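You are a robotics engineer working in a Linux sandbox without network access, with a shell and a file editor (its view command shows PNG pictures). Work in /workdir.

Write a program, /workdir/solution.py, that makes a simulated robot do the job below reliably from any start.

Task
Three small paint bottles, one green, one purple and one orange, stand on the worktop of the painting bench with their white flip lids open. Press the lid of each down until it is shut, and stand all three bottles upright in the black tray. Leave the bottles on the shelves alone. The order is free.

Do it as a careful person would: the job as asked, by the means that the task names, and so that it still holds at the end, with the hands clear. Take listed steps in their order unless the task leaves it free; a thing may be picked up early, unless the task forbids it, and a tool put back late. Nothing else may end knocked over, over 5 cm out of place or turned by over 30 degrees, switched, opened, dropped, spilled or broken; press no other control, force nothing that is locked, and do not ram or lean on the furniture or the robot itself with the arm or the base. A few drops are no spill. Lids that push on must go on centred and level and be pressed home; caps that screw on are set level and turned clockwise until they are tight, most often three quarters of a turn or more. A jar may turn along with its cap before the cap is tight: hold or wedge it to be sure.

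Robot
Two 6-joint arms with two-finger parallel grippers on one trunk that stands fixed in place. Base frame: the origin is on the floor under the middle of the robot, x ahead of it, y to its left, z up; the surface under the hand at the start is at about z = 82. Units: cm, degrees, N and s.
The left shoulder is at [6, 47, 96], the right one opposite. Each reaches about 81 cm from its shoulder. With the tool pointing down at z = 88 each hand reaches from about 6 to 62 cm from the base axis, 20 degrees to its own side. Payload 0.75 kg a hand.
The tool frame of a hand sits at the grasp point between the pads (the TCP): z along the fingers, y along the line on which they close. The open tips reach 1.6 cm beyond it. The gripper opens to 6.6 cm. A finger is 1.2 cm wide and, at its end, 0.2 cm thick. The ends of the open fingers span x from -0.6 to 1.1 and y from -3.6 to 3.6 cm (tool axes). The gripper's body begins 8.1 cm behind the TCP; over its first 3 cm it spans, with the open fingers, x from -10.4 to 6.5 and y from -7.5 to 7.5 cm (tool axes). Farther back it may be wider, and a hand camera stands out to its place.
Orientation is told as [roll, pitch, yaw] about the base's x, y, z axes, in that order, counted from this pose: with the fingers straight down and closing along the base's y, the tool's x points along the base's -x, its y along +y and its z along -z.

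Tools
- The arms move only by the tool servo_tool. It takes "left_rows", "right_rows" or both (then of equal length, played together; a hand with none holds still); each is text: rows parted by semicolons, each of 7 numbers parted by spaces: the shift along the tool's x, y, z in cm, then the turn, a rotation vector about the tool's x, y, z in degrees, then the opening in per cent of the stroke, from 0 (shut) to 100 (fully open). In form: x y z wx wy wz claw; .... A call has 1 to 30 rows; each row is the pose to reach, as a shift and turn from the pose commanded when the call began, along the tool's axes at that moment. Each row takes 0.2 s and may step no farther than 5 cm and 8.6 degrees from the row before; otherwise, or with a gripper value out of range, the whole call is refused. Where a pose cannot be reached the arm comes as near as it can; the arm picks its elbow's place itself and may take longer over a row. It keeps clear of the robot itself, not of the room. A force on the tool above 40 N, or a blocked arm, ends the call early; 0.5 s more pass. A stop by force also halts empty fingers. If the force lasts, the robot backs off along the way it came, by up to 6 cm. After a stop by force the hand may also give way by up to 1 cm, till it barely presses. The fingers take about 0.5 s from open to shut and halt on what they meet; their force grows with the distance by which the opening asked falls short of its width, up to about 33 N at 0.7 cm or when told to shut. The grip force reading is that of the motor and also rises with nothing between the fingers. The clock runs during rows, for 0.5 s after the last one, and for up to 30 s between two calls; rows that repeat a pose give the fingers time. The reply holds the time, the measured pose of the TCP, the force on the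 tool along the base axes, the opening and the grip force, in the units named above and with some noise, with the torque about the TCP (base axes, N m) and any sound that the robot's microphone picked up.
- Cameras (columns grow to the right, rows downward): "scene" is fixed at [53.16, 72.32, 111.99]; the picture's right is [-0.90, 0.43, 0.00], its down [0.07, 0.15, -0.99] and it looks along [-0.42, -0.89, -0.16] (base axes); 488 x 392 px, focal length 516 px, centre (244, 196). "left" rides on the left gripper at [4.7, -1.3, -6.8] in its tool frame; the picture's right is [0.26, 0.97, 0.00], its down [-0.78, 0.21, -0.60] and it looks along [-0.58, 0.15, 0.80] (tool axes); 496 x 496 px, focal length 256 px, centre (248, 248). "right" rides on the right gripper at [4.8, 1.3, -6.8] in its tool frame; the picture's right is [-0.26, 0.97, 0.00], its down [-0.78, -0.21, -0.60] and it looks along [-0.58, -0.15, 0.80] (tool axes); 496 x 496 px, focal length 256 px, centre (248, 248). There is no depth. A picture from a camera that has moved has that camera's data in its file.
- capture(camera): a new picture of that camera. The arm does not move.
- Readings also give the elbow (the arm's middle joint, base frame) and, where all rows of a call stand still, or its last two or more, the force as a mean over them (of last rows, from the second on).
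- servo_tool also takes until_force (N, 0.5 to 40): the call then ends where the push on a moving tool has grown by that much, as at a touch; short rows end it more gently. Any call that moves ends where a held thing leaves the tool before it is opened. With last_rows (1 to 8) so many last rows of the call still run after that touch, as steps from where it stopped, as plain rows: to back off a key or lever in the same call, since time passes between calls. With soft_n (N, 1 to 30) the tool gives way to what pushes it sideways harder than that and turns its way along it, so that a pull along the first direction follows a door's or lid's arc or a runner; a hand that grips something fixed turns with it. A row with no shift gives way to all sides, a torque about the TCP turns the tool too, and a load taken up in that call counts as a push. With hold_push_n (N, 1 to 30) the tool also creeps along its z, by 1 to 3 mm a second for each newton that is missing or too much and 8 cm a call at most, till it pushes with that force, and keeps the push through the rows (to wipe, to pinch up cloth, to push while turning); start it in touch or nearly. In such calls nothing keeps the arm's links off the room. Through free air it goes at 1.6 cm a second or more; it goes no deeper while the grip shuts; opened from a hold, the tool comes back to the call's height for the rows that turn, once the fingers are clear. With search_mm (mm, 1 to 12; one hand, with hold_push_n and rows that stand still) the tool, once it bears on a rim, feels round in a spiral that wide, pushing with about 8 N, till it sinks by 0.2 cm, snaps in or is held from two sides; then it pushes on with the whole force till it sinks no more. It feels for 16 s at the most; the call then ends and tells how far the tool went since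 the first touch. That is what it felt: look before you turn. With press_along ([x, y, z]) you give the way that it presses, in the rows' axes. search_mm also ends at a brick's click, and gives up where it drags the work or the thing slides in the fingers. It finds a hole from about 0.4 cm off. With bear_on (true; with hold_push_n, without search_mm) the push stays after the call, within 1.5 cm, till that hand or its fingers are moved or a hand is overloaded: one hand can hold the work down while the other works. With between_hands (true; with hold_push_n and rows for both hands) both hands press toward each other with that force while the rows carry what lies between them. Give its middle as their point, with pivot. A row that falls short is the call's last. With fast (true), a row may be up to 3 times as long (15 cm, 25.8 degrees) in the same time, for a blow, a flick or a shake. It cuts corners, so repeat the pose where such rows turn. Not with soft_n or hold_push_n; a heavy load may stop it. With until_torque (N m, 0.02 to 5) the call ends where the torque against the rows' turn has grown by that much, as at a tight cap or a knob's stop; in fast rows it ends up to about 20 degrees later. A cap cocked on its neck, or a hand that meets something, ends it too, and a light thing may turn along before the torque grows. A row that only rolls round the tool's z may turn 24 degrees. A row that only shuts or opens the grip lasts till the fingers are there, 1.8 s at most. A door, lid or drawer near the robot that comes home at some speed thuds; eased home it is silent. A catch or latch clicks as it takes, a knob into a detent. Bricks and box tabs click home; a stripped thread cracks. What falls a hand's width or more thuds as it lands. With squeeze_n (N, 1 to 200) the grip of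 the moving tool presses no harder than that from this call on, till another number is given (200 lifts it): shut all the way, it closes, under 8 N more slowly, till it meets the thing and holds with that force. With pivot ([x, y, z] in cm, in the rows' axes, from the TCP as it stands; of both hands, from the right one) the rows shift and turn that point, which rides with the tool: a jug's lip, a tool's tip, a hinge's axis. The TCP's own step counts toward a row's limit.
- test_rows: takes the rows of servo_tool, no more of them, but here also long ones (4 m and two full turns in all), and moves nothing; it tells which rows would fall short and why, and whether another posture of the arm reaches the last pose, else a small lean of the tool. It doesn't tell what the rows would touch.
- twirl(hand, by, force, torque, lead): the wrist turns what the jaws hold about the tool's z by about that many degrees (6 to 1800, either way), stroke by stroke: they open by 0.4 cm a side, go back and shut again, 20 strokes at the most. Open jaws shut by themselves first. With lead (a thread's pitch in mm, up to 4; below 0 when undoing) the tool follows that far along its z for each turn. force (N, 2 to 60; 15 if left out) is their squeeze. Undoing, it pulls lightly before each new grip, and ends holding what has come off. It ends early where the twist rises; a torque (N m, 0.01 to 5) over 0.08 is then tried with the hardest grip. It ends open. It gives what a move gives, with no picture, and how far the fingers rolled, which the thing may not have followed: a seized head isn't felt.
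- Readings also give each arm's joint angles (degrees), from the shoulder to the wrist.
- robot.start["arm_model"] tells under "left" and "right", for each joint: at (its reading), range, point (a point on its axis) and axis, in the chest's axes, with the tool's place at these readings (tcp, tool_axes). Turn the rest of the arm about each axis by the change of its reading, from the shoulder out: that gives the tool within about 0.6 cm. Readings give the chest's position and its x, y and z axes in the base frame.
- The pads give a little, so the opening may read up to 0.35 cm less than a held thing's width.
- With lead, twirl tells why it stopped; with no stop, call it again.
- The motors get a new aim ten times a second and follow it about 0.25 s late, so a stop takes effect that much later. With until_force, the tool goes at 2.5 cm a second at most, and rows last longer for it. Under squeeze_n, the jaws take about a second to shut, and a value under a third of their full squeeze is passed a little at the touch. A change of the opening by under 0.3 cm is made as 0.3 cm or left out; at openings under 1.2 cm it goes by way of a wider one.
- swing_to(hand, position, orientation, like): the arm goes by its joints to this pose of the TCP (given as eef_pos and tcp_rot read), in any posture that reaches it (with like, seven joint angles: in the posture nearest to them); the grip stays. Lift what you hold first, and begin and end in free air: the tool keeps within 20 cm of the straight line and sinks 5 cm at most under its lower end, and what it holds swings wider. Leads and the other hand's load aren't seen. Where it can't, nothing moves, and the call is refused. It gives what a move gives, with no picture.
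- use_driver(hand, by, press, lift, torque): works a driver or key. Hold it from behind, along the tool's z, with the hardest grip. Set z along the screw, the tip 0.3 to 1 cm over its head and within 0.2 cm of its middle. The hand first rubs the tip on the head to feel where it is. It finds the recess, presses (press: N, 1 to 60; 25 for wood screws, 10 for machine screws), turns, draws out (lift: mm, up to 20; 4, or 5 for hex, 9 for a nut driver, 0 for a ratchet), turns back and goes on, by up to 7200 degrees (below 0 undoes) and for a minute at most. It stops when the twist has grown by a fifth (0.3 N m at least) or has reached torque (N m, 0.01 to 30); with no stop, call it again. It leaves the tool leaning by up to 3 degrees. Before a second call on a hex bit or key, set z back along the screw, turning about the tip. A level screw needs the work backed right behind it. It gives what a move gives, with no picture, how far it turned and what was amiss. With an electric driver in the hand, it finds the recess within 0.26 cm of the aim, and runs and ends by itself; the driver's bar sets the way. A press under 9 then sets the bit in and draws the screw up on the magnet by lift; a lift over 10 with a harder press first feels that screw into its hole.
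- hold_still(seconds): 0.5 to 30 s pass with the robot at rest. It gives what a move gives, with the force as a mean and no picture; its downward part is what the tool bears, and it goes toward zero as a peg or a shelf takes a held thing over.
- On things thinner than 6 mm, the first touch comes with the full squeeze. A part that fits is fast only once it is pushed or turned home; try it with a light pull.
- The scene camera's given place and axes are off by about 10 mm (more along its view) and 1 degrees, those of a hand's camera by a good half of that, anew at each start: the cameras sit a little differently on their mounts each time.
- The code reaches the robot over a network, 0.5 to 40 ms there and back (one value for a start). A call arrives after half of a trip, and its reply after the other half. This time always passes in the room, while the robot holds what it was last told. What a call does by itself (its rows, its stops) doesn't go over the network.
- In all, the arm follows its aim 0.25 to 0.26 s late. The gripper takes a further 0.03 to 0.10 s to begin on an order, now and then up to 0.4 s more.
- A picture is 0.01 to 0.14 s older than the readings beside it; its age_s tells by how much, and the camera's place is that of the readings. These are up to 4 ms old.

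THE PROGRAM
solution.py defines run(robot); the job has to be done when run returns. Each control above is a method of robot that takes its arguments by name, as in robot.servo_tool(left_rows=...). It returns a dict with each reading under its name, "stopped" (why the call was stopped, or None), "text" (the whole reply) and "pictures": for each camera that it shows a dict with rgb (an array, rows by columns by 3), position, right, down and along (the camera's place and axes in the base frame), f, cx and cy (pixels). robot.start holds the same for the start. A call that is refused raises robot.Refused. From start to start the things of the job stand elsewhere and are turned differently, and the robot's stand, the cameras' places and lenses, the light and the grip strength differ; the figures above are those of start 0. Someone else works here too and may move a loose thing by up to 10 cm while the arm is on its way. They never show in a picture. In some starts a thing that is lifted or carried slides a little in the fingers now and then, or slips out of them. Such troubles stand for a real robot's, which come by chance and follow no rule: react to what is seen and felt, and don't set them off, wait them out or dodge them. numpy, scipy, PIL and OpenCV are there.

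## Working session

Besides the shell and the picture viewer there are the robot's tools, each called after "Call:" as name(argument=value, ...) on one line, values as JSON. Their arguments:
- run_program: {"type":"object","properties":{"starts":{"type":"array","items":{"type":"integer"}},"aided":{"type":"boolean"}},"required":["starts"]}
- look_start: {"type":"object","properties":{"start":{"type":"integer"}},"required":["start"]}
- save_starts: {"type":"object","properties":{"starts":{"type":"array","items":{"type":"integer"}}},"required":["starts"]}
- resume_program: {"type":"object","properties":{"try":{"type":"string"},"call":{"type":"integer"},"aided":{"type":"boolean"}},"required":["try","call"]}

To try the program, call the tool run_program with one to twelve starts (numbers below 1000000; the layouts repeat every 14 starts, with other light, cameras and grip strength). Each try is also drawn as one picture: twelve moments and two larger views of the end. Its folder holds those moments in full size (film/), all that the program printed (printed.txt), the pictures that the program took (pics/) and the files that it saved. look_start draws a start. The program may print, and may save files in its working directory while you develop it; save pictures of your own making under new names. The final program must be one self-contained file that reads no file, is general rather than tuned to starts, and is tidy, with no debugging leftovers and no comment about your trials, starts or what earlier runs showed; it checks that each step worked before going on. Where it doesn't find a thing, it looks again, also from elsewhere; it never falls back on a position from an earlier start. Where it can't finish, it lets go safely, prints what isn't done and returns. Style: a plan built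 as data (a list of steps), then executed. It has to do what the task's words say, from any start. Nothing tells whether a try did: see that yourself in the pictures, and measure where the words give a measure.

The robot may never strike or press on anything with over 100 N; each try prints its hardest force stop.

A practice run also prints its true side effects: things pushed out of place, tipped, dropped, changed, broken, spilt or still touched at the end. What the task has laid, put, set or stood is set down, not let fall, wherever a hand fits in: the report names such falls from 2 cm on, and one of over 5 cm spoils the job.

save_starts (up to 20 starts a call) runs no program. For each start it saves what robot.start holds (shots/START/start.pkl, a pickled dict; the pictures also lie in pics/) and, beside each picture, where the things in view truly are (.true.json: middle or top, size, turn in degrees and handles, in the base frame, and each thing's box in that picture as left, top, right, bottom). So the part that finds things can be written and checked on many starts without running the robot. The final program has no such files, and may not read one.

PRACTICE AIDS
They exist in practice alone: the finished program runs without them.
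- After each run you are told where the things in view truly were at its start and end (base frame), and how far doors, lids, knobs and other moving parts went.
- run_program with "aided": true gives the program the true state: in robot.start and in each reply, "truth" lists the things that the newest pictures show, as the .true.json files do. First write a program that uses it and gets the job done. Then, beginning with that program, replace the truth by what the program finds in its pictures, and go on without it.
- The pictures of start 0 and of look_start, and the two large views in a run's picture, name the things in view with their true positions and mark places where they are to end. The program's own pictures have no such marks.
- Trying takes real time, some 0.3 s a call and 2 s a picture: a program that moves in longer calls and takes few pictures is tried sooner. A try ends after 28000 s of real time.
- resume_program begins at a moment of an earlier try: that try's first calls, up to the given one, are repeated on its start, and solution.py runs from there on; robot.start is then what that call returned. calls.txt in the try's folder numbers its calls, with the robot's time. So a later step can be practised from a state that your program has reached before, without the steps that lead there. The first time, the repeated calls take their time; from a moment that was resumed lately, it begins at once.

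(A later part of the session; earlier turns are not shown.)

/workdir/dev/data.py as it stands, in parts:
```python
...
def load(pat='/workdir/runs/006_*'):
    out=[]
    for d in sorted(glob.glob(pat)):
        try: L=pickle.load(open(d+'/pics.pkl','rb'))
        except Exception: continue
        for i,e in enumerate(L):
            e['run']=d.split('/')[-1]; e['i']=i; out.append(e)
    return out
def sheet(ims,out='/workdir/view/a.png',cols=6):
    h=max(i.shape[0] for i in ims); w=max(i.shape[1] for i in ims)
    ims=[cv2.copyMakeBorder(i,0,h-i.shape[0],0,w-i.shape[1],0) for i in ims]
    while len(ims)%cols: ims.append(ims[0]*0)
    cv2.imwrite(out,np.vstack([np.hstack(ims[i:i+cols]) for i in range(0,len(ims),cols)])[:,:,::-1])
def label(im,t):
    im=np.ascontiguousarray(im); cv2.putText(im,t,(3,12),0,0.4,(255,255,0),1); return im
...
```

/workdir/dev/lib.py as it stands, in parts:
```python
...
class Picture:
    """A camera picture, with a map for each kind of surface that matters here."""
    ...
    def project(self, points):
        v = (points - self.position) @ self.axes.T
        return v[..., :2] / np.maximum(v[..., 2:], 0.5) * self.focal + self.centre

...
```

```bash
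cd /workdir; cut -c1-220 runs/007_start0/log.txt | head -150
```

```text
  10.4    calibrate left -> True 0.1s
  14.3    calibrate right -> True 0.1s
  14.3 >> search  {'green', 'tray', 'orange', 'purple'}
  16.8    best_bottle pic4 1.2 -> <green [40.1 13.3 91.3] h-47 lid100 tilt3 s0.80 m14> 0.2s
  16.8    best_bottle pic4 1.2 -> <orange [33.3 27.5 91.5] h-5 lid100 tilt3 s0.84 m15> 0.2s
  16.8    fit_tray pic4 <tray [40.  -8.5 82. ] 90 s0.00> 0.7 -> None 0.0s
  22.4    best_bottle pic5 1.2 -> <green [36.9 13.6 90.9] h-51 lid100 tilt1 s0.84 m13> 0.3s
  22.4    best_bottle pic5 1.2 -> <purple [ 37.8 -33.2  91.3] h92 lid100 tilt3 s0.91 m16> 0.2s
  22.4    fit_tray pic5 <tray [37.5 -9.  82. ] 90 s0.00> 0.7 -> <tray [37.8 -8.7 81.7] 92 s0.94> 0.0s
  22.4 >> shut_lid  green
  22.4 >> inspect  green
  29.9    best_bottle pic6 1.2 -> <green [38.8 13.3 91.3] h-47 lid99 tilt2 s0.87 m14> 0.2s
  29.9    best_bottle pic6 1.2 -> None 0.2s
  29.9    fit_tray pic6 <tray [39.  -8.5 82. ] 90 s0.00> 0.7 -> None 0.0s
  29.9    best_bottle pic6 3.0 -> <green [38.8 13.3 91.3] h-47 lid96 tilt2 s0.88 m15> 0.8s
  29.9 >> fold  <green [38.8 13.3 91.3] h-47 lid96 tilt0>
  29.9    plan_fold  <green [38.8 13.3 91.3] h-47 lid96 tilt0> -> (left [ 0 10 15] 54.3) 0.1s
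  34.3    best_bottle pic7 1.2 -> None 0.2s
  34.3    best_bottle pic7 3.0 -> <green [38.8 13.2 91.1] h-46 lid100 tilt3 s0.94 m13> 0.1s
  36.5       . l [40.09 11.11 95.24] [15.6, 9.7, -45.6] w 4.79 f [16.7, -22.4, 3.4]  lid 100.0 btl [38.3, 13.9, 86.5] tilt 0 h -48.0 
  37.4       . l [39.92 11.02 95.17] [15.0, 9.9, -46.0] w 4.79 f [-14.3, 19.6, -4.5]  lid 100.0 btl [38.3, 13.9, 86.5] tilt 0 h -48.0 
  37.4    best_bottle pic8 1.5 -> <green [38.7 13.2 91.1] h-47 lid99 tilt3 s0.86 m12> 0.1s
  38.9       . l [39.95 11.54 93.19] [15.0, 10.2, -46.3] w 4.79 f [16.1, -21.4, 0.9]  lid 100.0 btl [38.3, 13.9, 86.5] tilt 0 h -48.0 
  41.4       . l [40.03 11.69 93.24] [15.1, 9.8, -46.4] w 2.38 f [3.5, -3.8, -0.4]  lid 101.2 btl [38.5, 13.9, 86.6] tilt 2 h -48.0 
  45.3       . l [38.32 13.12 93.5 ] [13.8, -45.2, -45.9] w 2.38 f [7.6, -10.9, -0.3]  lid 44.4 btl [38.7, 14.5, 86.6] tilt 0 h -45.0 
  46.8       . l [38.28 13.24 93.39] [14.5, -45.1, -46.6] w 4.76 f [5.6, -9.3, -1.7]  lid 44.4 btl [38.7, 14.5, 86.5] tilt 0 h -45.0 
  48.5       . l [34.73 15.1  96.98] [14.2, -45.1, -46.5] w 4.76 f [8.8, -11.7, -4.3]  lid 44.4 btl [38.7, 14.5, 86.5] tilt 0 h -45.0 
  48.5 >> inspect  green
  51.5    best_bottle pic9 1.2 -> <green [39.1 13.9 91.4] h-44 lid45 tilt2 s0.95 m11> 0.2s
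  51.5    best_bottle pic9 1.2 -> None 0.2s
  51.5    best_bottle pic9 1.2 -> None 0.2s
  51.5    fit_tray pic9 <tray [39.5 -8.5 82. ] 90 s0.00> 0.7 -> None 0.0s
  51.5    best_bottle pic9 3.0 -> <green [39.1 14.  91.4] h-44 lid46 tilt2 s0.94 m11> 0.9s
  51.5 >> press  <green [39.1 14.  91.4] h-44 lid46 tilt0>
  51.5    plan_press  <green [39.1 14.  91.4] h-44 lid46 tilt0> -> (left R(yaw-135 lean0)) 0.0s
  57.1       . l [39.86 13.55 98.73] [0.3, 0.3, -134.6] w 6.56 f [-11.6, 12.7, -5.9]  lid 44.4 btl [38.7, 14.5, 86.5] tilt 0 h -45.0 
  57.1    best_bottle pic10 3.0 -> <green [38.6 13.9 91.1] h-47 lid44 tilt1 s0.94 m7> 0.1s
  59.2       . l [39.18 13.5  97.46] [0.2, 0.1, -134.7] w 3.03 f [10.6, -10.2, -1.2]  lid 44.4 btl [38.7, 14.5, 86.5] tilt 0 h -45.0 
  60.5       . l [39.04 13.49 95.25] [0.0, 0.0, -135.0] w 0.0 f [1.9, -0.6, 5.0]  lid 44.4 btl [38.7, 14.5, 86.5] tilt 0 h -45.0 
  61.4       . l [38.98 13.55 95.36] [-0.3, 0.0, -135.0] w 0.0 f [-5.0, 6.2, -6.4]  lid 44.4 btl [38.7, 14.5, 86.5] tilt 0 h -45.0 
  64.3       . l [38.4  14.33 93.62] [0.5, 0.0, -134.7] w 0.0 f [9.7, -10.4, 11.2]  lid -0.0 btl [38.7, 14.5, 86.6] tilt 0 h -45.0 heard: click 
  65.8       . l [38.3  14.51 95.79] [-0.3, 0.1, -134.8] w 0.0 f [-0.1, -1.7, -8.2]  lid -0.0 btl [38.7, 14.5, 86.5] tilt 0 h -45.0 
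  65.8 >> inspect  green
  69.6    best_bottle pic11 1.2 -> <green [39.1 14.  91.3] h2 lid-0 tilt2 s0.93 m8> 0.2s
  69.6    best_bottle pic11 1.2 -> None 0.2s
  69.6    best_bottle pic11 1.2 -> None 0.2s
  69.6    fit_tray pic11 <tray [39.5 -8.5 82. ] 90 s0.00> 0.7 -> None 0.0s
  69.6    best_bottle pic11 3.0 -> <green [39.1 14.  91.4] h4 lid-1 tilt3 s0.93 m8> 0.9s
  69.6 >> shut_lid  orange
  69.6 >> inspect  orange
  73.6    best_bottle pic12 1.2 -> <green [40.3 13.5 91.1] h128 lid100 tilt2 s0.85 m7> 0.2s
  73.6    best_bottle pic12 1.2 -> <orange [33.  27.3 91.3] h-6 lid99 tilt2 s0.88 m13> 0.2s
  73.6    best_bottle pic12 3.0 -> <orange [33.  27.4 91.4] h-5 lid96 tilt2 s0.91 m14> 0.8s
  73.6 >> fold  <orange [33.  27.4 91.4] h-5 lid96 tilt0>
  73.6    plan_fold  <orange [33.  27.4 91.4] h-5 lid96 tilt0> -> (left [ 0 25  0] 54.2) 0.1s
  77.9    best_bottle pic13 3.0 -> <orange [33.  27.8 90.7] h-5 lid95 tilt2 s0.95 m10> 0.1s
  79.9       . l [36.09 27.49 94.47] [0.0, 25.2, -4.8] w 4.76 f [16.1, -7.5, 0.0]  lid 100.0 btl [32.4, 27.7, 86.5] tilt 0 h -6.0 
  80.8       . l [36.13 27.58 94.55] [0.1, 25.1, -4.4] w 4.76 f [11.8, -7.0, -3.2]  lid 100.0 btl [32.4, 27.7, 86.5] tilt 0 h -6.0 
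  80.8    best_bottle pic14 1.5 -> <orange [32.8 27.7 90.6] h-5 lid100 tilt3 s0.96 m12> 0.1s
  82.3       . l [35.14 27.51 92.58] [0.0, 25.1, -5.2] w 4.76 f [15.5, -7.3, -1.1]  lid 100.0 btl [32.4, 27.7, 86.5] tilt 0 h -6.0 
  83.3       . l [35.13 27.54 92.7 ] [0.1, 25.2, -5.2] w 4.76 f [0.5, 0.3, -8.5]  lid 100.0 btl [32.4, 27.7, 86.5] tilt 0 h -6.0 
  85.8       . l [35.16 27.53 92.8 ] [0.1, 25.0, -5.5] w 2.45 f [5.9, -3.4, 0.3]  lid 100.6 btl [32.5, 27.8, 86.6] tilt 1 h -7.0 
  89.7       . l [33.04 27.39 93.28] [-0.6, -30.1, -5.1] w 2.45 f [7.5, -8.7, 6.2]  lid 22.3 btl [32.6, 28.0, 86.6] tilt 3 h -6.0 
  92.2       . l [33.08 27.39 93.35] [-0.4, -30.3, -5.3] w 4.76 f [0.4, 0.8, 1.6]  lid 22.6 btl [32.5, 27.9, 86.5] tilt 0 h -6.0 
  94.0       . l [30.42 27.66 97.71] [-0.6, -30.2, -5.3] w 4.76 f [3.1, -1.1, -9.1]  lid 22.6 btl [32.5, 27.9, 86.5] tilt 0 h -6.0 
  94.0 >> inspect  orange
  96.9    best_bottle pic15 1.2 -> <green [40.2 13.6 91.1] h128 lid100 tilt2 s0.86 m7> 0.2s
  96.9    best_bottle pic15 1.2 -> <orange [33.2 27.6 91.6] h-2 lid1 tilt1 s0.85 m7> 0.2s
  96.9    best_bottle pic15 3.0 -> <orange [33.1 27.6 91.3] h-12 lid25 tilt3 s0.94 m9> 0.6s
  96.9 >> press  <orange [33.1 27.6 91.3] h-12 lid25 tilt0>
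  96.9    plan_press  <orange [33.1 27.6 91.3] h-12 lid25 tilt0> -> (left R(yaw-96 lean0)) 0.0s
 101.1       . l [33.19 27.67 98.36] [0.2, 0.1, -95.2] w 6.56 f [-8.8, 7.5, -4.3]  lid 22.6 btl [32.5, 27.9, 86.5] tilt 0 h -6.0 
 101.1    best_bottle pic16 3.0 -> <orange [32.8 27.6 91.4] h-15 lid21 tilt4 s0.87 m6> 0.1s
 103.0       . l [32.58 27.49 97.  ] [-0.1, 0.3, -95.7] w 3.37 f [1.5, 0.6, 3.4]  lid 22.6 btl [32.5, 27.9, 86.5] tilt 0 h -6.0 
 104.3       . l [32.77 27.69 95.26] [-0.2, 0.1, -95.4] w 0.2 f [-2.3, 2.1, 3.3]  lid 22.6 btl [32.5, 27.9, 86.5] tilt 0 h -6.0 
 106.4       . l [32.36 27.78 93.63] [0.2, 0.1, -95.3] w 0.0 f [-0.5, 1.0, 5.5]  lid 0.1 btl [32.5, 27.9, 86.5] tilt 0 h -6.0 heard: click 
 107.9       . l [32.32 27.78 95.82] [-0.5, 0.5, -95.2] w 0.0 f [1.5, -1.0, -8.3]  lid -0.0 btl [32.5, 27.9, 86.5] tilt 0 h -6.0 
 107.9 >> inspect  orange
 110.8    best_bottle pic17 1.2 -> <green [40.2 13.7 91.1] h128 lid100 tilt2 s0.86 m8> 0.3s
 110.8    best_bottle pic17 1.2 -> <orange [33.1 27.6 91.3] h-3 lid-0 tilt2 s0.92 m8> 0.2s
 110.8    best_bottle pic17 3.0 -> <orange [33.2 27.5 91.1] h151 lid26 tilt2 s0.89 m8> 0.8s
 110.8 >> press  <orange [33.2 27.5 91.1] h151 lid26 tilt0>
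 110.8    plan_press  <orange [33.2 27.5 91.1] h151 lid26 tilt0> -> (left R(yaw-111 lean0)) 0.0s
 116.0       . l [33.18 27.55 97.88] [-0.5, 0.3, -110.6] w 6.6 f [-8.8, 7.3, -4.2]  lid -0.0 btl [32.5, 27.9, 86.5] tilt 0 h -6.0 
 116.0    best_bottle pic18 3.0 -> <orange [32.8 27.6 91.3] h137 lid7 tilt3 s0.67 m3> 0.2s
 118.0       . l [33.03 27.16 96.6 ] [-0.2, 0.1, -110.7] w 3.4 f [2.2, -0.3, 5.8]  lid -0.0 btl [32.5, 27.9, 86.5] tilt 0 h -6.0 
 119.3       . l [33.05 27.2  94.81] [0.1, 0.1, -110.7] w 0.37 f [-0.4, -1.5, 6.7]  lid -0.0 btl [32.5, 27.9, 86.5] tilt 0 h -6.0 
 120.8       . l [33.17 27.19 93.62] [-0.1, -0.2, -110.8] w 0.0 f [2.2, 1.2, 8.8]  lid -0.0 btl [32.5, 27.9, 86.6] tilt 0 h -6.0 
 121.7       . l [33.39 27.05 93.59] [1.0, 0.2, -110.7] w 0.0 f [7.5, -4.6, 17.6]  lid -0.0 btl [32.7, 27.8, 86.6] tilt 2 h -6.0 
 122.6       . l [33.52 27.03 93.6 ] [1.4, -0.4, -110.7] w 0.0 f [4.6, -4.1, 23.9]  lid -0.0 btl [32.7, 27.8, 86.6] tilt 3 h -6.0 
 123.5       . l [33.78 26.9  93.6 ] [2.5, -0.2, -110.7] w 0.0 f [10.1, -4.1, 30.8]  lid -0.0 btl [32.8, 27.7, 86.6] tilt 4 h -6.0 
 125.0       . l [33.13 27.12 94.73] [-0.7, 0.2, -110.5] w 0.0 f [0.9, 0.0, -8.0]  lid -0.0 btl [32.5, 27.9, 86.5] tilt 0 h -6.0 
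 125.0 >> inspect  orange
 128.4    best_bottle pic19 1.2 -> <green [40.1 13.7 91.1] h129 lid100 tilt2 s0.88 m8> 0.3s
 128.4    best_bottle pic19 1.2 -> <orange [33.1 27.6 91.3] h0 lid-0 tilt2 s0.92 m7> 0.2s
 128.4    best_bottle pic19 3.0 -> <orange [33.2 27.5 91.1] h148 lid26 tilt2 s0.91 m8> 0.9s
 128.4 >> press  <orange [33.2 27.5 91.1] h148 lid26 tilt0>
 128.4    plan_press  <orange [33.2 27.5 91.1] h148 lid26 tilt0> -> (left R(yaw-126 lean0)) 0.0s
 134.1       . l [32.89 27.47 97.22] [-1.4, -0.1, -125.9] w 6.6 f [-1.5, 2.4, 4.4]  lid -0.0 btl [32.5, 27.9, 86.5] tilt 0 h -6.0 
 134.1    best_bottle pic20 3.0 -> <orange [32.7 27.6 91.3] h136 lid8 tilt3 s0.62 m3> 0.2s
 136.1       . l [32.83 27.35 96.5 ] [-0.4, -0.1, -125.8] w 3.23 f [7.8, -4.9, -3.7]  lid -0.0 btl [32.5, 27.9, 86.5] tilt 0 h -6.0 
 137.4       . l [32.97 27.36 94.54] [-0.6, 0.1, -125.4] w 0.41 f [0.9, -2.4, 6.5]  lid -0.0 btl [32.5, 27.9, 86.5] tilt 0 h -6.0 
 138.3       . l [33.01 27.32 94.77] [0.0, -0.2, -125.6] w 0.0 f [2.4, -2.8, -5.7]  lid -0.0 btl [32.5, 27.9, 86.5] tilt 0 h -6.0 
 139.8       . l [33.18 27.18 93.62] [0.4, -0.1, -125.6] w 0.0 f [2.2, -1.4, 11.9]  lid -0.0 btl [32.6, 27.9, 86.6] tilt 1 h -6.0 
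 140.8       . l [33.37 27.1  93.6 ] [1.1, 0.0, -125.6] w 0.0 f [6.4, -3.3, 20.0]  lid -0.0 btl [32.7, 27.8, 86.6] tilt 2 h -6.0 
 141.7       . l [33.54 26.99 93.6 ] [1.7, 0.1, -125.6] w 0.0 f [7.8, -2.2, 25.5]  lid -0.0 btl [32.7, 27.8, 86.6] tilt 3 h -6.0 
 142.6       . l [33.69 26.85 93.59] [2.4, 0.1, -125.6] w 0.0 f [5.7, -1.7, 29.9]  lid -0.0 btl [32.8, 27.7, 86.6] tilt 4 h -6.0 
 144.1       . l [32.91 27.15 94.51] [-1.0, -0.3, -125.8] w 0.0 f [2.3, 0.2, -9.5]  lid -0.0 btl [32.5, 27.9, 86.5] tilt 0 h -6.0 
 144.1 >> inspect  orange
 147.8    best_bottle pic21 1.2 -> <green [39.9 13.9 91.3] h-1 lid-0 tilt4 s0.90 m10> 0.2s
 147.8    best_bottle pic21 1.2 -> <orange [33.1 27.5 91.3] h1 lid0 tilt2 s0.92 m7> 0.2s
 147.8    best_bottle pic21 3.0 -> <orange [33.1 27.6 91.4] h0 lid-0 tilt2 s0.92 m7> 0.8s
 147.8 >> shut_lid  purple
 147.8 >> inspect  purple
 154.2    best_bottle pic22 1.2 -> <purple [ 37.3 -33.5  91.2] h93 lid100 tilt1 s0.84 m13> 0.2s
 154.2    fit_tray pic22 <tray [ 37.5 -10.5  82. ] 90 s0.00> 0.7 -> None 0.0s
 154.2    best_bottle pic22 3.0 -> <purple [ 37.3 -33.5  91.2] h93 lid99 tilt1 s0.84 m14> 0.8s
 154.2 >> fold  <purple [ 37.3 -33.5  91.2] h93 lid99 tilt0>
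 154.2    plan_fold  <purple [ 37.3 -33.5  91.2] h93 lid99 tilt0> -> (right [ 0 30  0] 57.3) 0.1s
 159.4       . r [ 37.05 -28.    98.92] [0.1, 30.4, 93.2] w 4.79 f [-11.7, -12.1, -3.7]  lid 100.0 btl [36.9, -33.4, 86.5] tilt 0 h 91.0 
 159.4    fit_tray pic23 <tray [37.  -9.5 82. ] 90 s0.00> 0.7 -> None 0.0s
 159.4    best_bottle pic23 3.0 -> <purple [ 37.1 -32.9  91.1] h93 lid100 tilt1 s0.93 m9> 0.1s
 160.7       . r [ 36.85 -27.27  98.78] [-0.1, 30.5, 93.2] w 4.79 f [-7.7, -7.9, -0.4]  lid 100.0 btl [36.9, -33.4, 86.5] tilt 0 h 91.0 
 160.7    fit_tray pic24 <tray [37.5 -9.  82. ] 90 s0.00> 0.7 -> None 0.0s
 160.7    best_bottle pic24 3.0 -> <purple [ 37.1 -32.9  91.1] h93 lid99 tilt1 s0.94 m8> 0.1s
 162.8       . r [ 36.92 -29.44  94.87] [-0.2, 29.9, 93.5] w 4.79 f [12.1, 12.5, -0.2]  lid 100.0 btl [36.9, -33.4, 86.5] tilt 0 h 91.0 
 162.8    best_bottle pic25 1.5 -> <purple [ 37.1 -32.8  91. ] h93 lid100 tilt2 s0.94 m11> 0.1s
 164.2       . r [ 37.08 -30.53  93.19] [-0.1, 30.1, 93.0] w 4.79 f [2.2, 1.9, 6.3]  lid 100.0 btl [36.9, -33.4, 86.5] tilt 0 h 91.0 
 165.1       . r [ 36.96 -30.46  93.03] [0.0, 30.1, 93.1] w 4.79 f [1.7, 1.3, 6.5]  lid 100.0 btl [36.9, -33.4, 86.5] tilt 0 h 91.0 
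 167.7       . r [ 36.79 -30.39  92.74] [0.3, 30.1, 93.5] w 2.45 f [4.6, 4.4, 6.5]  lid 99.9 btl [36.8, -33.4, 86.6] tilt 1 h 92.0 
 171.8       . r [ 36.96 -32.34  93.1 ] [-0.4, -27.4, 93.2] w 2.45 f [1.4, 1.8, 11.4]  lid 43.2 btl [37.0, -33.3, 86.6] tilt 2 h 91.0 
 173.3       . r [ 36.74 -32.47  92.7 ] [0.3, -27.2, 93.0] w 4.76 f [0.2, 0.5, 5.3]  lid 43.0 btl [36.9, -33.4, 86.5] tilt 0 h 91.0 
 175.0       . r [ 36.82 -34.82  97.11] [0.3, -27.1, 92.7] w 4.76 f [0.8, 0.8, -9.6]  lid 43.0 btl [36.9, -33.4, 86.5] tilt 0 h 91.0 
 175.0 >> inspect  purple
 179.0    best_bottle pic26 1.2 -> <purple [ 37.3 -33.4  91.3] h90 lid44 tilt2 s0.91 m10> 0.2s
 179.0    fit_tray pic26 <tray [ 37.5 -10.   82. ] 90 s0.00> 0.7 -> None 0.0s
 179.0    best_bottle pic26 3.0 -> <purple [ 37.3 -33.4  91.3] h90 lid43 tilt2 s0.90 m10> 0.7s
 179.0 >> press  <purple [ 37.3 -33.4  91.3] h90 lid43 tilt0>
 179.0    plan_press  <purple [ 37.3 -33.4  91.3] h90 lid43 tilt0> -> (right R(yaw9 lean0)) 0.0s
 182.6       . r [ 37.26 -32.78  98.61] [-0.2, 0.1, 8.6] w 6.56 f [-9.7, -5.4, -3.4]  lid 43.0 btl [36.9, -33.4, 86.5] tilt 0 h 91.0 
 182.6    best_bottle pic27 3.0 -> <purple [ 37.3 -33.5  91. ] h84 lid42 tilt1 s0.92 m8> 0.2s
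 184.5       . r [ 37.53 -32.89  97.31] [0.2, 0.0, 8.6] w 3.37 f [3.2, 0.4, 5.8]  lid 43.0 btl [36.9, -33.4, 86.5] tilt 0 h 91.0 
 185.9       . r [ 37.29 -32.9   95.43] [-0.1, 0.0, 8.6] w 0.24 f [2.1, 1.2, 7.2]  lid 43.0 btl [36.9, -33.4, 86.5] tilt 0 h 91.0 
 188.9       . r [ 37.4  -34.09  93.5 ] [0.4, -0.5, 8.4] w 0.0 f [2.9, 2.0, 15.8]  lid -0.0 btl [36.9, -33.4, 86.5] tilt 0 h 91.0 heard: click 
 190.4       . r [ 37.15 -34.18  95.46] [0.0, 1.1, 8.5] w 0.0 f [-0.1, -0.4, -10.0]  lid -0.0 btl [36.9, -33.4, 86.5] tilt 0 h 91.0 
 190.4 >> inspect  purple
 192.7    best_bottle pic28 1.2 -> <purple [ 37.1 -33.4  91.4] h-154 lid45 tilt2 s0.77 m7> 0.2s
 192.7    fit_tray pic28 <tray [ 37.5 -10.5  82. ] 90 s0.00> 0.7 -> None 0.0s
 192.7    best_bottle pic28 3.0 -> <purple [ 37.1 -33.4  91.4] h-153 lid42 tilt2 s0.77 m7> 0.9s
 192.7 >> press  <purple [ 37.1 -33.4  91.4] h-153 lid42 tilt0>
```

View /workdir/runs/007_start0/film.png

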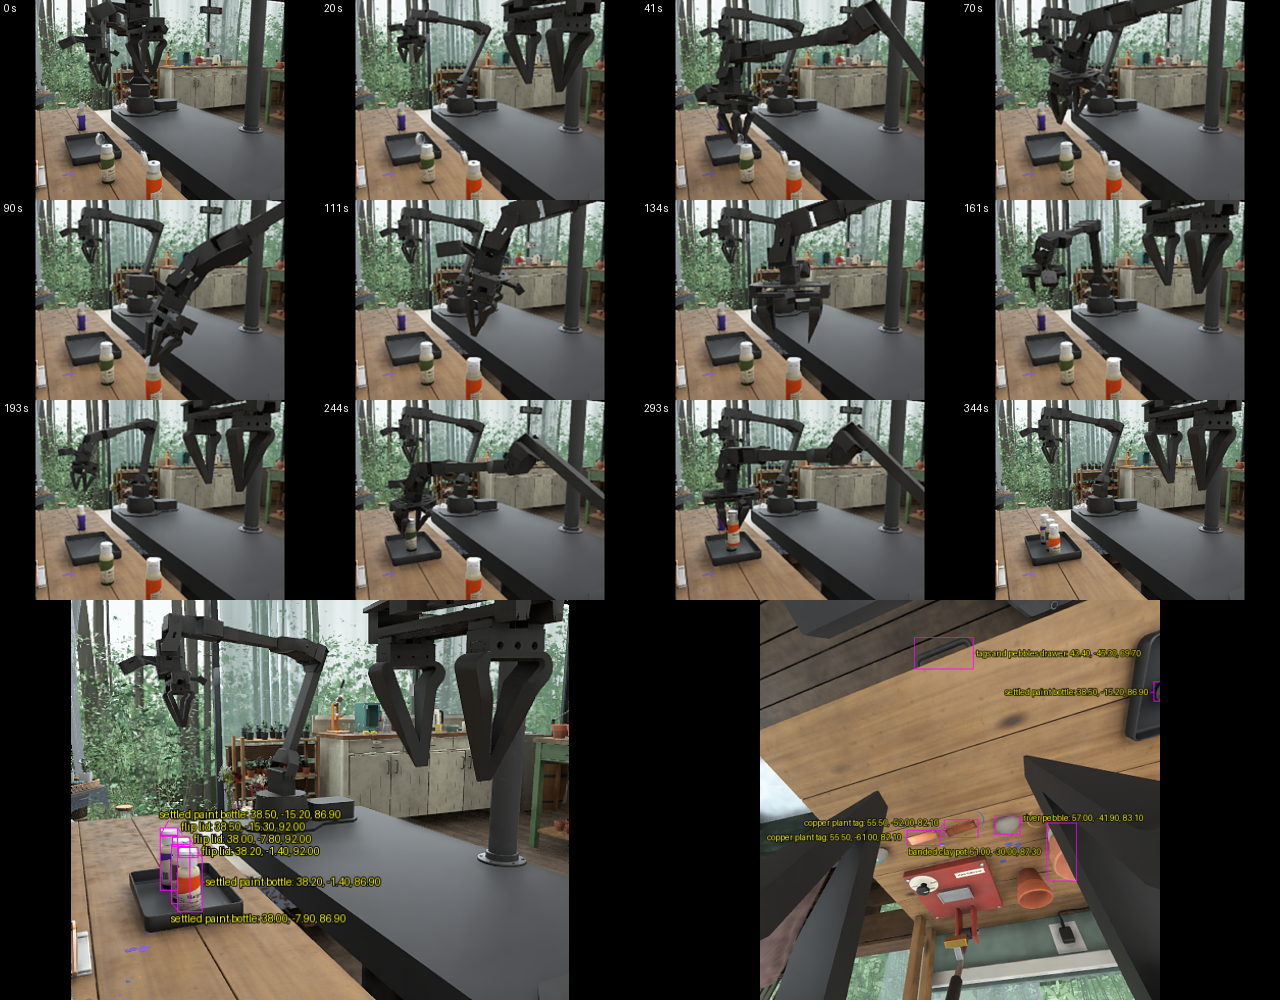

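```bash
cd /workdir; grep -v 'fit_tray.*None\|1.2 -> None' runs/007_start0/log.txt | awk '$1>225' | cut -c1-190 | head -75; cat > dev/show.py <<'E'
import sys,pickle
sys.path.insert(0,'/workdir/dev')
from data import *
from lib import *
# show.py RUN zoom/full n n n ...
run=sys.argv[1]; mode=sys.argv[2]; L=pickle.load(open('/workdir/runs/%s/pics.pkl'%run,'rb')); ims=[]
for n in map(int,sys.argv[3:]):
    e=L[n]; P=Picture(e['pic'],e['corr'])
    if mode=='full': M=np.array([[1.,0,0],[0,1,0]]); size=496
    else:
        fs=[f for f in e['fits'] if len(f[1])==3]
        c=P.project(fs[-1][1][0].mean(0)) if fs else np.array([248,120]); M=np.array([[2.5,0,160-2.5*c[0]],[0,2.5,190-2.5*c[1]]]); size=320
    im=cv2.warpAffine(e['pic']['rgb'],M,(size,size),flags=cv2.INTER_CUBIC)
    for name,parts in (e['fits'] if mode=='full' else fs[-1:]):
        for part,col in zip(parts,((255,0,0),(0,255,255),(0,0,255))):
            cv2.polylines(im,[np.int32(cv2.convexHull(np.float32(np.clip(P.project(part),-2000,2000)*M[0,0]+M[:,2]))*16)],True,col,1,cv2.LINE_AA,4)
    ims.append(label(im,'pic%d t=%.0f'%(n,e['t'])))
sheet(ims,cols=min(len(ims),4 if mode=='full' else 6))
E
python3 dev/show.py 007_start0 zoom 11 16 17 18 19 21 28 29 30 31 32 33
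```

```text
 227.2       . l [36.88 15.84 95.3 ] [-0.3, -19.3, -44.9] w 5.1 f [1.8, 0.2, 7.1]  lid -0.0 btl [38.7, 14.5, 86.5] tilt 0 h -45.0 
 227.2    best_bottle pic35 3.0 -> <green [39.  13.9 91.4] h-2 lid1 tilt3 s0.94 m8> 0.0s
 230.2       . l [38.91 13.72 88.26] [-0.6, -20.0, -44.8] w 5.1 f [-9.5, 8.5, 2.1]  lid -0.0 btl [38.7, 14.5, 86.5] tilt 0 h -45.0 
 231.1       . l [38.86 13.84 88.02] [-0.4, -20.2, -44.8] w 5.1 f [1.6, -0.3, 1.8]  lid -0.0 btl [38.7, 14.5, 86.5] tilt 0 h -45.0 
 232.0       . l [38.86 13.84 88.11] [-0.4, -19.8, -44.8] w 5.1 f [-9.0, 8.3, -0.6]  lid -0.0 btl [38.7, 14.5, 86.5] tilt 0 h -45.0 
 234.1       . l [38.92 13.79 88.19] [-0.4, -19.9, -44.9] w 3.09 f [-4.9, 3.3, 0.1]  lid -0.0 btl [38.8, 14.6, 86.6] tilt 0 h -46.0 
 235.8       . l [38.94 13.86 92.6 ] [-0.2, -20.1, -45.0] w 3.09 f [1.4, -0.5, -10.3]  lid -0.0 btl [38.8, 14.6, 90.9] tilt 0 h -46.0 
 235.8    held  left pic36 <green [-1.1  0.1 -3. ] h136 lid1 tilt160> -> <green [39.  14.  95.8] h-2 lid1 tilt0> 0.0s
 235.8    plan_drop  left green 20 -> ([37.8 -8.7 82.4] R(yaw-60 lean20)) 0.0s
 240.1       . l [37.61 -8.89 92.61] [0.1, -20.1, -60.8] w 3.09 f [-13.0, 25.3, -4.5]  lid -0.0 btl [37.7, -8.1, 90.9] tilt 0 h -62.0 
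 240.1    held  left pic37 <green [-1.1  0.1 -3. ] h136 lid1 tilt160> -> <green [37.7 -8.8 95.8] h-18 lid1 tilt1> 0.0s
 240.1    fit_tray pic37 <tray [37.8 -8.7 82. ] 92 s0.00> 0.2 -> <tray [38.  -9.5 82.3] 92 s0.64> 0.0s
 241.6       . l [37.88 -8.69 89.81] [0.1, -20.5, -60.3] w 3.09 f [15.3, -26.9, 0.8]  lid -0.0 btl [38.0, -7.9, 88.1] tilt 1 h -62.0 
 242.9       . l [37.88 -8.68 89.51] [0.0, -20.5, -59.9] w 3.09 f [5.3, -9.3, 1.2]  lid -0.0 btl [38.0, -7.8, 87.8] tilt 1 h -61.0 stopped in row 1 (left hand): the force on the tool changed
 244.4       . l [37.87 -8.67 89.49] [0.0, -20.5, -59.9] w 5.2 f [7.6, -12.0, 2.1]  lid -0.0 btl [38.0, -7.9, 86.9] tilt 0 h -61.0 
 246.5       . l [36.48 -6.18 96.71] [0.0, -20.0, -59.9] w 5.2 f [11.3, -18.9, -0.2]  lid -0.0 btl [38.0, -7.9, 86.9] tilt 0 h -61.0 
 246.5 >> inspect  green
 255.2    best_bottle pic38 1.2 -> <green [38.3 -7.6 91.7] h3 lid0 tilt2 s0.73 m6> 0.2s
 255.2    fit_tray pic38 <tray [38.5 -8.5 82. ] 90 s0.00> 0.7 -> <tray [38.4 -8.7 82.1] 92 s0.93> 0.0s
 255.2    best_bottle pic38 3.0 -> <green [38.2 -7.6 91.8] h3 lid-1 tilt2 s0.71 m5> 0.8s
 255.2 >> stand_in_tray  orange
 255.2 >> inspect  orange
 263.0    best_bottle pic39 1.2 -> <orange [33.1 27.5 91.3] h-1 lid-0 tilt2 s0.93 m8> 0.2s
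 263.0    best_bottle pic39 3.0 -> <orange [33.2 27.5 91. ] h147 lid24 tilt2 s0.91 m8> 0.8s
 263.0 >> carry  <orange [33.2 27.5 91. ] h147 lid24 tilt0>
 263.0    plan_carry  <orange [33.2 27.5 91. ] h147 lid24 tilt0> -> (left R(yaw-36 lean10) 10) 0.1s
 266.3       . l [32.   28.17 95.4 ] [0.1, -9.9, -35.9] w 5.1 f [1.0, 1.3, 6.0]  lid -0.0 btl [32.5, 27.9, 86.5] tilt 0 h -6.0 
 266.3    best_bottle pic40 3.0 -> <orange [33.1 27.5 90.9] h154 lid16 tilt3 s0.92 m7> 0.1s
 269.0       . l [33.14 27.54 87.78] [0.1, -9.8, -35.6] w 5.1 f [1.4, -1.3, 7.9]  lid -0.0 btl [32.5, 27.9, 86.5] tilt 0 h -6.0 
 270.9       . l [33.15 27.57 87.64] [0.1, -10.0, -35.6] w 3.09 f [-3.8, 1.3, 3.5]  lid -0.0 btl [32.8, 28.2, 86.5] tilt 0 h -6.0 
 273.0       . l [33.16 27.69 91.89] [0.2, -10.3, -35.8] w 2.45 f [4.2, -1.5, 1.5]  lid -0.0 btl [32.7, 28.2, 86.6] tilt 1 h -7.0 stopped in row 6 (left hand): the held thing left the tool; 
 273.0 !! carry the left arm was stopped: stopped in row 6 (left hand): the held thing left the tool; the commanded pose is now the measured one
 273.0 !! stand_in_tray the left arm was stopped: stopped in row 6 (left hand): the held thing left the tool; the commanded pose is now the measured one
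 273.0 >> recover 
 274.9       . l [33.16 27.71 91.88] [0.3, -10.3, -35.7] w 5.17 f [2.1, -0.5, 1.2]  lid -0.0 btl [32.7, 28.3, 86.5] tilt 0 h -7.0 
 276.6       . l [32.19 28.14 97.56] [0.2, -10.2, -35.7] w 5.17 f [2.5, -0.3, -9.4]  lid -0.0 btl [32.7, 28.3, 86.5] tilt 0 h -7.0 
 276.6 >> stand_in_tray  orange
 276.6 >> inspect  orange
 277.9    best_bottle pic41 1.2 -> <orange [33.3 28.  91.3] h1 lid-0 tilt2 s0.93 m8> 0.2s
 277.9    best_bottle pic41 3.0 -> <orange [33.3 28.  91.4] h1 lid-1 tilt2 s0.93 m8> 0.7s
 277.9 >> carry  <orange [33.3 28.  91.4] h1 lid-1 tilt0>
 277.9    plan_carry  <orange [33.3 28.  91.4] h1 lid-1 tilt0> -> (left R(yaw-35 lean10) 10) 0.1s
 281.0       . l [32.18 28.73 95.97] [-0.1, -9.8, -34.5] w 5.1 f [1.1, 0.9, 6.9]  lid -0.0 btl [32.7, 28.3, 86.5] tilt 0 h -7.0 
 281.0    best_bottle pic42 3.0 -> <orange [33.3 27.9 91.2] h1 lid-1 tilt2 s0.93 m7> 0.0s
 283.8       . l [33.1 27.9 88.1] [-0.1, -10.0, -34.9] w 5.1 f [1.6, 0.5, 6.7]  lid -0.0 btl [32.7, 28.3, 86.5] tilt 0 h -7.0 
 284.7       . l [33.32 27.86 88.02] [0.0, -10.0, -34.9] w 5.1 f [-10.2, 5.3, 2.3]  lid -0.0 btl [32.7, 28.3, 86.5] tilt 0 h -7.0 
 286.6       . l [33.51 27.89 88.08] [-0.1, -10.4, -34.6] w 3.09 f [-8.6, 5.9, 0.2]  lid -0.0 btl [33.0, 28.5, 86.6] tilt 0 h -6.0 
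 288.3       . l [33.5  27.89 92.16] [-0.1, -10.2, -34.5] w 3.09 f [1.4, -1.4, -10.8]  lid -0.0 btl [33.0, 28.4, 90.6] tilt 0 h -7.0 
 288.3    held  left pic43 <orange [-0.4 -0.1 -3.1] h144 lid-1 tilt170> -> <orange [33.3 27.9 95.3] h1 lid-1 tilt0> 0.0s
 288.3    plan_drop  left orange 10 -> ([38.1 -2.4 82.4] R(yaw-87 lean10)) 0.0s
 293.4       . l [38.23 -2.49 92.48] [0.2, -10.3, -86.7] w 3.09 f [-16.3, 24.1, -5.2]  lid -0.0 btl [38.0, -7.9, 86.9] tilt 0 h -61.0 lid -0.0 btl [38.4, -1.5, 91.0] tilt 1 h -60.0 
 294.1       . l [38.23 -2.5  92.48] [0.2, -10.3, -86.7] w 3.09 f [-15.3, 23.8, -4.6]  lid -0.0 btl [38.0, -7.9, 86.9] tilt 0 h -61.0 lid -0.0 btl [38.4, -1.6, 91.0] tilt 1 h -60.0 
 294.1    held  left pic44 <orange [-0.4 -0.1 -3.1] h144 lid-1 tilt170> -> <orange [38.1 -2.3 95.6] h-51 lid-1 tilt0> 0.0s
 295.5       . l [38.14 -2.5  89.61] [0.1, -10.1, -87.2] w 3.09 f [3.2, -2.8, 4.5]  lid -0.0 btl [38.0, -7.9, 86.9] tilt 0 h -61.0 lid -0.0 btl [38.3, -1.5, 88.1] tilt 1 h -60.0 
 297.4       . l [38.14 -2.45 88.48] [0.0, -9.9, -87.2] w 3.09 f [-6.0, 9.2, -3.0]  lid -0.0 btl [38.0, -7.9, 86.9] tilt 0 h -61.0 lid -0.0 btl [38.3, -1.5, 87.0] tilt 1 h -60.0 stopped in r
 298.9       . l [38.1  -2.42 88.78] [0.0, -9.6, -87.2] w 5.2 f [-10.3, 16.5, -3.3]  lid -0.0 btl [38.0, -7.9, 86.9] tilt 0 h -61.0 lid -0.0 btl [38.2, -1.4, 86.9] tilt 0 h -60.0 
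 301.1       . l [38.07 -1.33 96.42] [-0.5, -9.1, -87.0] w 5.2 f [5.5, -8.6, -5.2]  lid -0.0 btl [38.0, -7.9, 86.9] tilt 0 h -61.0 lid -0.0 btl [38.2, -1.4, 86.9] tilt 0 h -60.0 
 301.1 >> inspect  orange
 309.9    best_bottle pic45 1.2 -> <green [38.5 -7.5 91.7] h2 lid-0 tilt1 s0.88 m8> 0.2s
 309.9    best_bottle pic45 1.2 -> <orange [38.5 -1.  91.6] h-1 lid-0 tilt2 s0.75 m6> 0.2s
 309.9    best_bottle pic45 3.0 -> <orange [38.4 -1.1 91.7] h-2 lid-2 tilt2 s0.73 m6> 0.8s
 309.9 >> stand_in_tray  purple
 309.9 >> inspect  purple
 314.8    best_bottle pic46 1.2 -> <purple [ 37.2 -33.4  91.4] h-156 lid45 tilt2 s0.79 m7> 0.2s
 314.8    best_bottle pic46 3.0 -> <purple [ 37.2 -33.4  91.4] h-156 lid42 tilt2 s0.78 m7> 0.9s
 314.8 >> carry  <purple [ 37.2 -33.4  91.4] h-156 lid42 tilt0>
 314.8    plan_carry  <purple [ 37.2 -33.4  91.4] h-156 lid42 tilt0> -> (right R(yaw24 lean10) 10) 0.2s
 318.8       . r [ 36.13 -33.99  95.51] [0.0, -9.3, 24.0] w 5.1 f [1.5, -0.9, 7.7]  lid -0.0 btl [36.9, -33.4, 86.5] tilt 0 h 91.0 
 318.8    best_bottle pic47 3.0 -> <purple [ 37.1 -33.3  91.2] h-156 lid43 tilt3 s0.65 m5> 0.1s
 321.5       . r [ 37.   -33.17  87.91] [0.0, -9.6, 24.3] w 5.1 f [2.8, 0.2, 6.5]  lid -0.0 btl [36.9, -33.4, 86.5] tilt 0 h 91.0 
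 322.4       . r [ 37.04 -33.32  87.97] [0.0, -10.1, 23.6] w 5.1 f [9.4, 4.5, -5.4]  lid -0.0 btl [36.9, -33.4, 86.5] tilt 0 h 91.0 
 324.5       . r [ 37.09 -33.41  88.04] [0.2, -10.6, 23.3] w 3.03 f [13.0, 4.9, -0.9]  lid -0.0 btl [36.9, -33.5, 86.6] tilt 0 h 91.0 
 326.2       . r [ 36.97 -33.42  92.2 ] [0.3, -10.6, 23.4] w 3.03 f [-0.2, 0.9, -11.0]  lid -0.0 btl [36.8, -33.5, 90.7] tilt 0 h 92.0 
 326.2    held  right pic48 <purple [-0.6  0.1 -3.1] h-0 lid43 tilt169> -> <purple [ 37.  -33.3  95.3] h-156 lid43 tilt0> 0.0s
 326.2    plan_drop  right purple 10 -> ([ 38.6 -15.   82.4] R(yaw59 lean10)) 0.0s
```

View /workdir/view/a.png

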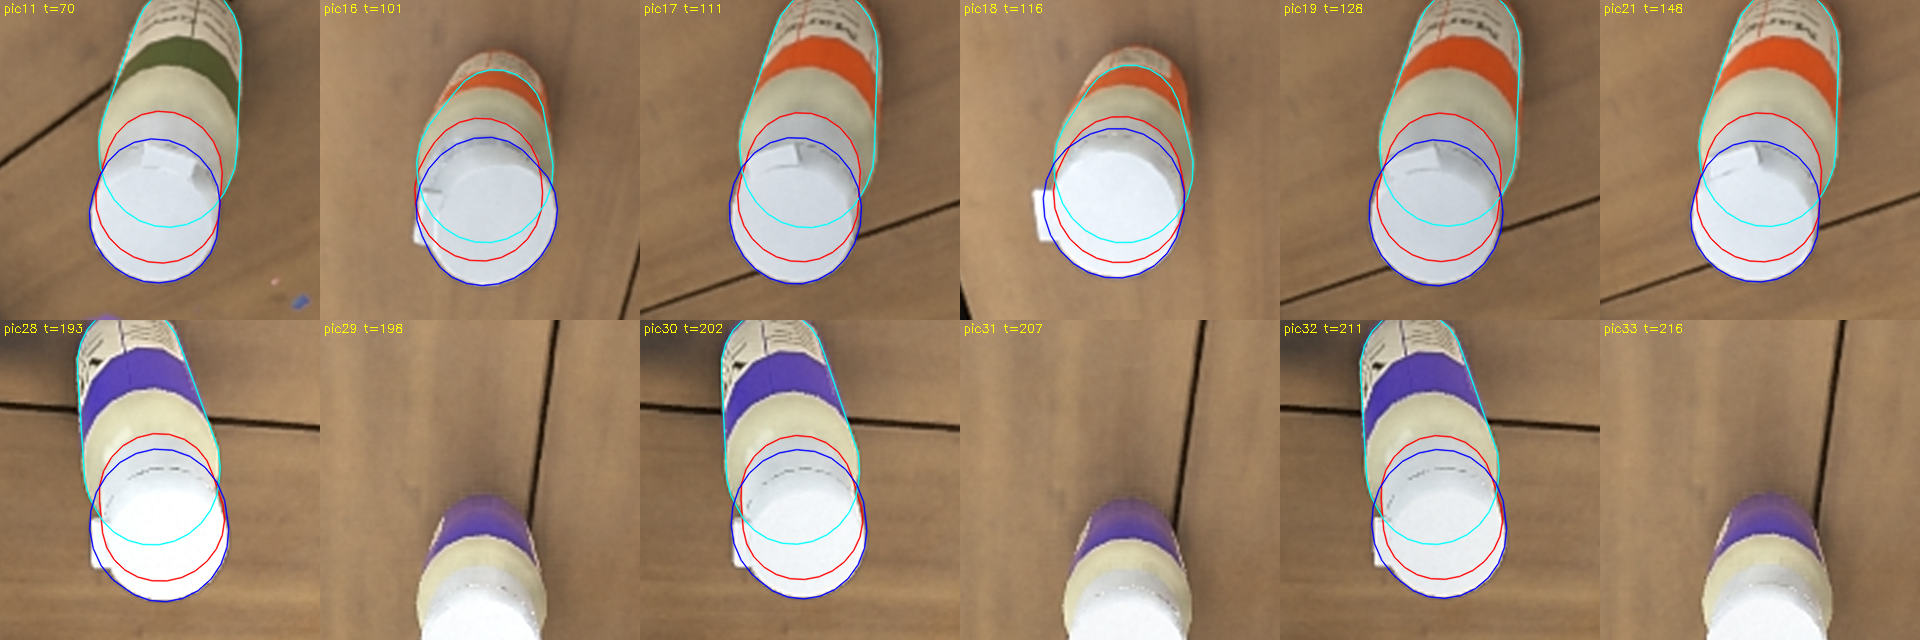

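```bash
cd /workdir; python3 dev/show.py 007_start0 full 35 36 37 38 43 44 45 49; grep -v 'fit_tray.*None\|1.2 -> None' runs/007_start4/log.txt | grep -n '!!\|plan_\|click\|stopped\|>> [cpf]' | cut -c1-230 | head -70
```

```text
15:  34.0 >> fold  <green [43.4  5.8 91.1] h105 lid98 tilt0>
16:  34.0    plan_fold  <green [43.4  5.8 91.1] h105 lid98 tilt0> -> (left [ 0 40  0] 42.0) 0.2s
34:  66.9 >> press  <green [43.7  5.4 91. ] h102 lid52 tilt0>
35:  66.9    plan_press  <green [43.7  5.4 91. ] h102 lid52 tilt0> -> (left R(yaw12 lean10)) 0.1s
41:  79.9       . l [43.58  5.03 93.58] [-0.3, -10.2, 12.1] w 0.0 f [10.5, -13.0, 15.9]  lid -0.0 btl [43.5, 5.6, 86.6] tilt 1 h 106.0 heard: click 
47:  84.4 >> press  <green [43.7  5.4 90.8] h136 lid26 tilt0>
48:  84.4    plan_press  <green [43.7  5.4 90.8] h136 lid26 tilt0> -> (left R(yaw-123 lean10)) 0.0s
69: 107.9 >> fold  <orange [37.1 13.2 91. ] h75 lid102 tilt0>
70: 107.9    plan_fold  <orange [37.1 13.2 91. ] h75 lid102 tilt0> -> (left [ 0 30  0] 59.8) 0.1s
85: 136.8 >> press  <orange [37.2 12.9 91.1] h74 lid39 tilt0>
86: 136.8    plan_press  <orange [37.2 12.9 91.1] h74 lid39 tilt0> -> (left R(yaw-18 lean0)) 0.0s
92: 148.4       . l [37.24 12.39 93.51] [-0.3, -0.6, -17.4] w 0.0 f [4.0, -4.6, 15.5]  lid -0.0 btl [37.0, 13.1, 86.6] tilt 1 h 77.0 heard: click 
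102: 159.9 >> fold  <purple [ 50.2 -39.7  91.1] h-86 lid103 tilt0>
103: 159.9    plan_fold  <purple [ 50.2 -39.7  91.1] h-86 lid103 tilt0> -> (right [ 0 30  0] 60.9) 0.1s
118: 186.6 >> press  <purple [ 50.5 -41.5  91.3] h-85 lid54 tilt0>
119: 186.6    plan_press  <purple [ 50.5 -41.5  91.3] h-85 lid54 tilt0> -> (right R(yaw7 lean0)) 0.0s
124: 197.7       . r [ 50.67 -40.88  93.54] [0.1, -0.3, 7.1] w 0.0 f [6.7, 0.6, 9.7]  lid -0.0 btl [50.5, -42.1, 86.5] tilt 0 h -83.0 heard: click 
129: 201.2 >> fold  <purple [ 51.1 -41.2  90.9] h-161 lid60 tilt0>
130: 201.2    plan_fold  <purple [ 51.1 -41.2  90.9] h-161 lid60 tilt0> -> (right [180  10   0] 17.8) 0.1s
150: 232.7 >> carry  <green [43.7  5.4 90.8] h142 lid26 tilt0>
151: 232.7    plan_carry  <green [43.7  5.4 90.8] h142 lid26 tilt0> -> (right R(yaw54 lean20) 20) 0.3s
155: 243.4 !! carry the green bottle's lid is not as it was
156: 243.4 !! stand_in_tray the green bottle's lid is not as it was
163: 255.8 >> carry  <green [43.7  5.4 90.9] h142 lid28 tilt0>
164: 255.8    plan_carry  <green [43.7  5.4 90.9] h142 lid28 tilt0> -> (right R(yaw54 lean20) 20) 0.2s
168: 266.4 !! carry the green bottle's lid is not as it was
169: 266.4 !! stand_in_tray the green bottle's lid is not as it was
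176: 279.3 >> carry  <green [43.7  5.4 90.9] h137 lid28 tilt0>
177: 279.3    plan_carry  <green [43.7  5.4 90.9] h137 lid28 tilt0> -> (right R(yaw54 lean20) 20) 0.3s
181: 290.1 !! carry the green bottle's lid is not as it was
182: 290.1 !! stand_in_tray the green bottle's lid is not as it was
190: 302.0 >> carry  <orange [37.1 12.9 91. ] h122 lid29 tilt0>
191: 302.0    plan_carry  <orange [37.1 12.9 91. ] h122 lid29 tilt0> -> (right R(yaw48 lean30) 30) 0.3s
196: 312.8 !! carry the orange bottle's lid is not as it was
197: 312.8 !! stand_in_tray the orange bottle's lid is not as it was
204: 325.1 >> carry  <orange [37.1 12.9 91. ] h132 lid29 tilt0>
205: 325.1    plan_carry  <orange [37.1 12.9 91. ] h132 lid29 tilt0> -> (right R(yaw48 lean30) 30) 0.6s
210: 336.4 !! carry the orange bottle's lid is not as it was
211: 336.4 !! stand_in_tray the orange bottle's lid is not as it was
218: 348.7 >> carry  <orange [37.1 13.  91.3] h-2 lid0 tilt0>
219: 348.7    plan_carry  <orange [37.1 13.  91.3] h-2 lid0 tilt0> -> (right R(yaw48 lean30) 30) 0.6s
229: 368.0    plan_drop  right orange 30 -> ([ 35.7 -15.8  82.4] R(yaw31 lean30)) 0.0s
234: 376.5       . r [ 35.75 -15.64  88.51] [0.6, -30.5, 31.0] w 3.04 f [-1.3, -1.8, -1.6]  lid -0.0 btl [35.6, -15.2, 87.0] tilt 3 h 55.0 stopped in row 5 (right hand): the force on the tool changed by as much as was asked; the c
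245: 387.1 >> carry  <purple [ 51.7 -41.8  90.9] h-168 lid39 tilt0>
246: 387.1    plan_carry  <purple [ 51.7 -41.8  90.9] h-168 lid39 tilt0> -> (right R(yaw6 lean10) 10) 0.1s
249: 390.3 !! carry the purple bottle is not where it was
250: 390.3 !! stand_in_tray the purple bottle is not where it was
256: 395.7 >> carry  <purple [ 51.5 -41.8  91. ] h-158 lid23 tilt0>
257: 395.7    plan_carry  <purple [ 51.5 -41.8  91. ] h-158 lid23 tilt0> -> (right R(yaw6 lean10) 10) 0.1s
264: 405.8    plan_drop  right purple 10 -> ([ 32.9 -21.4  82.4] R(yaw44 lean10)) 0.0s
269: 413.9       . r [ 33.08 -21.38  88.22] [-0.2, -10.1, 43.6] w 3.09 f [-1.1, -3.0, -1.6]  lid -0.0 btl [33.2, -21.4, 87.0] tilt 1 h -78.0 lid -0.0 btl [35.7, -15.5, 86.9] tilt 0 h 55.0 stopped in row 6 (right hand): the force o
```

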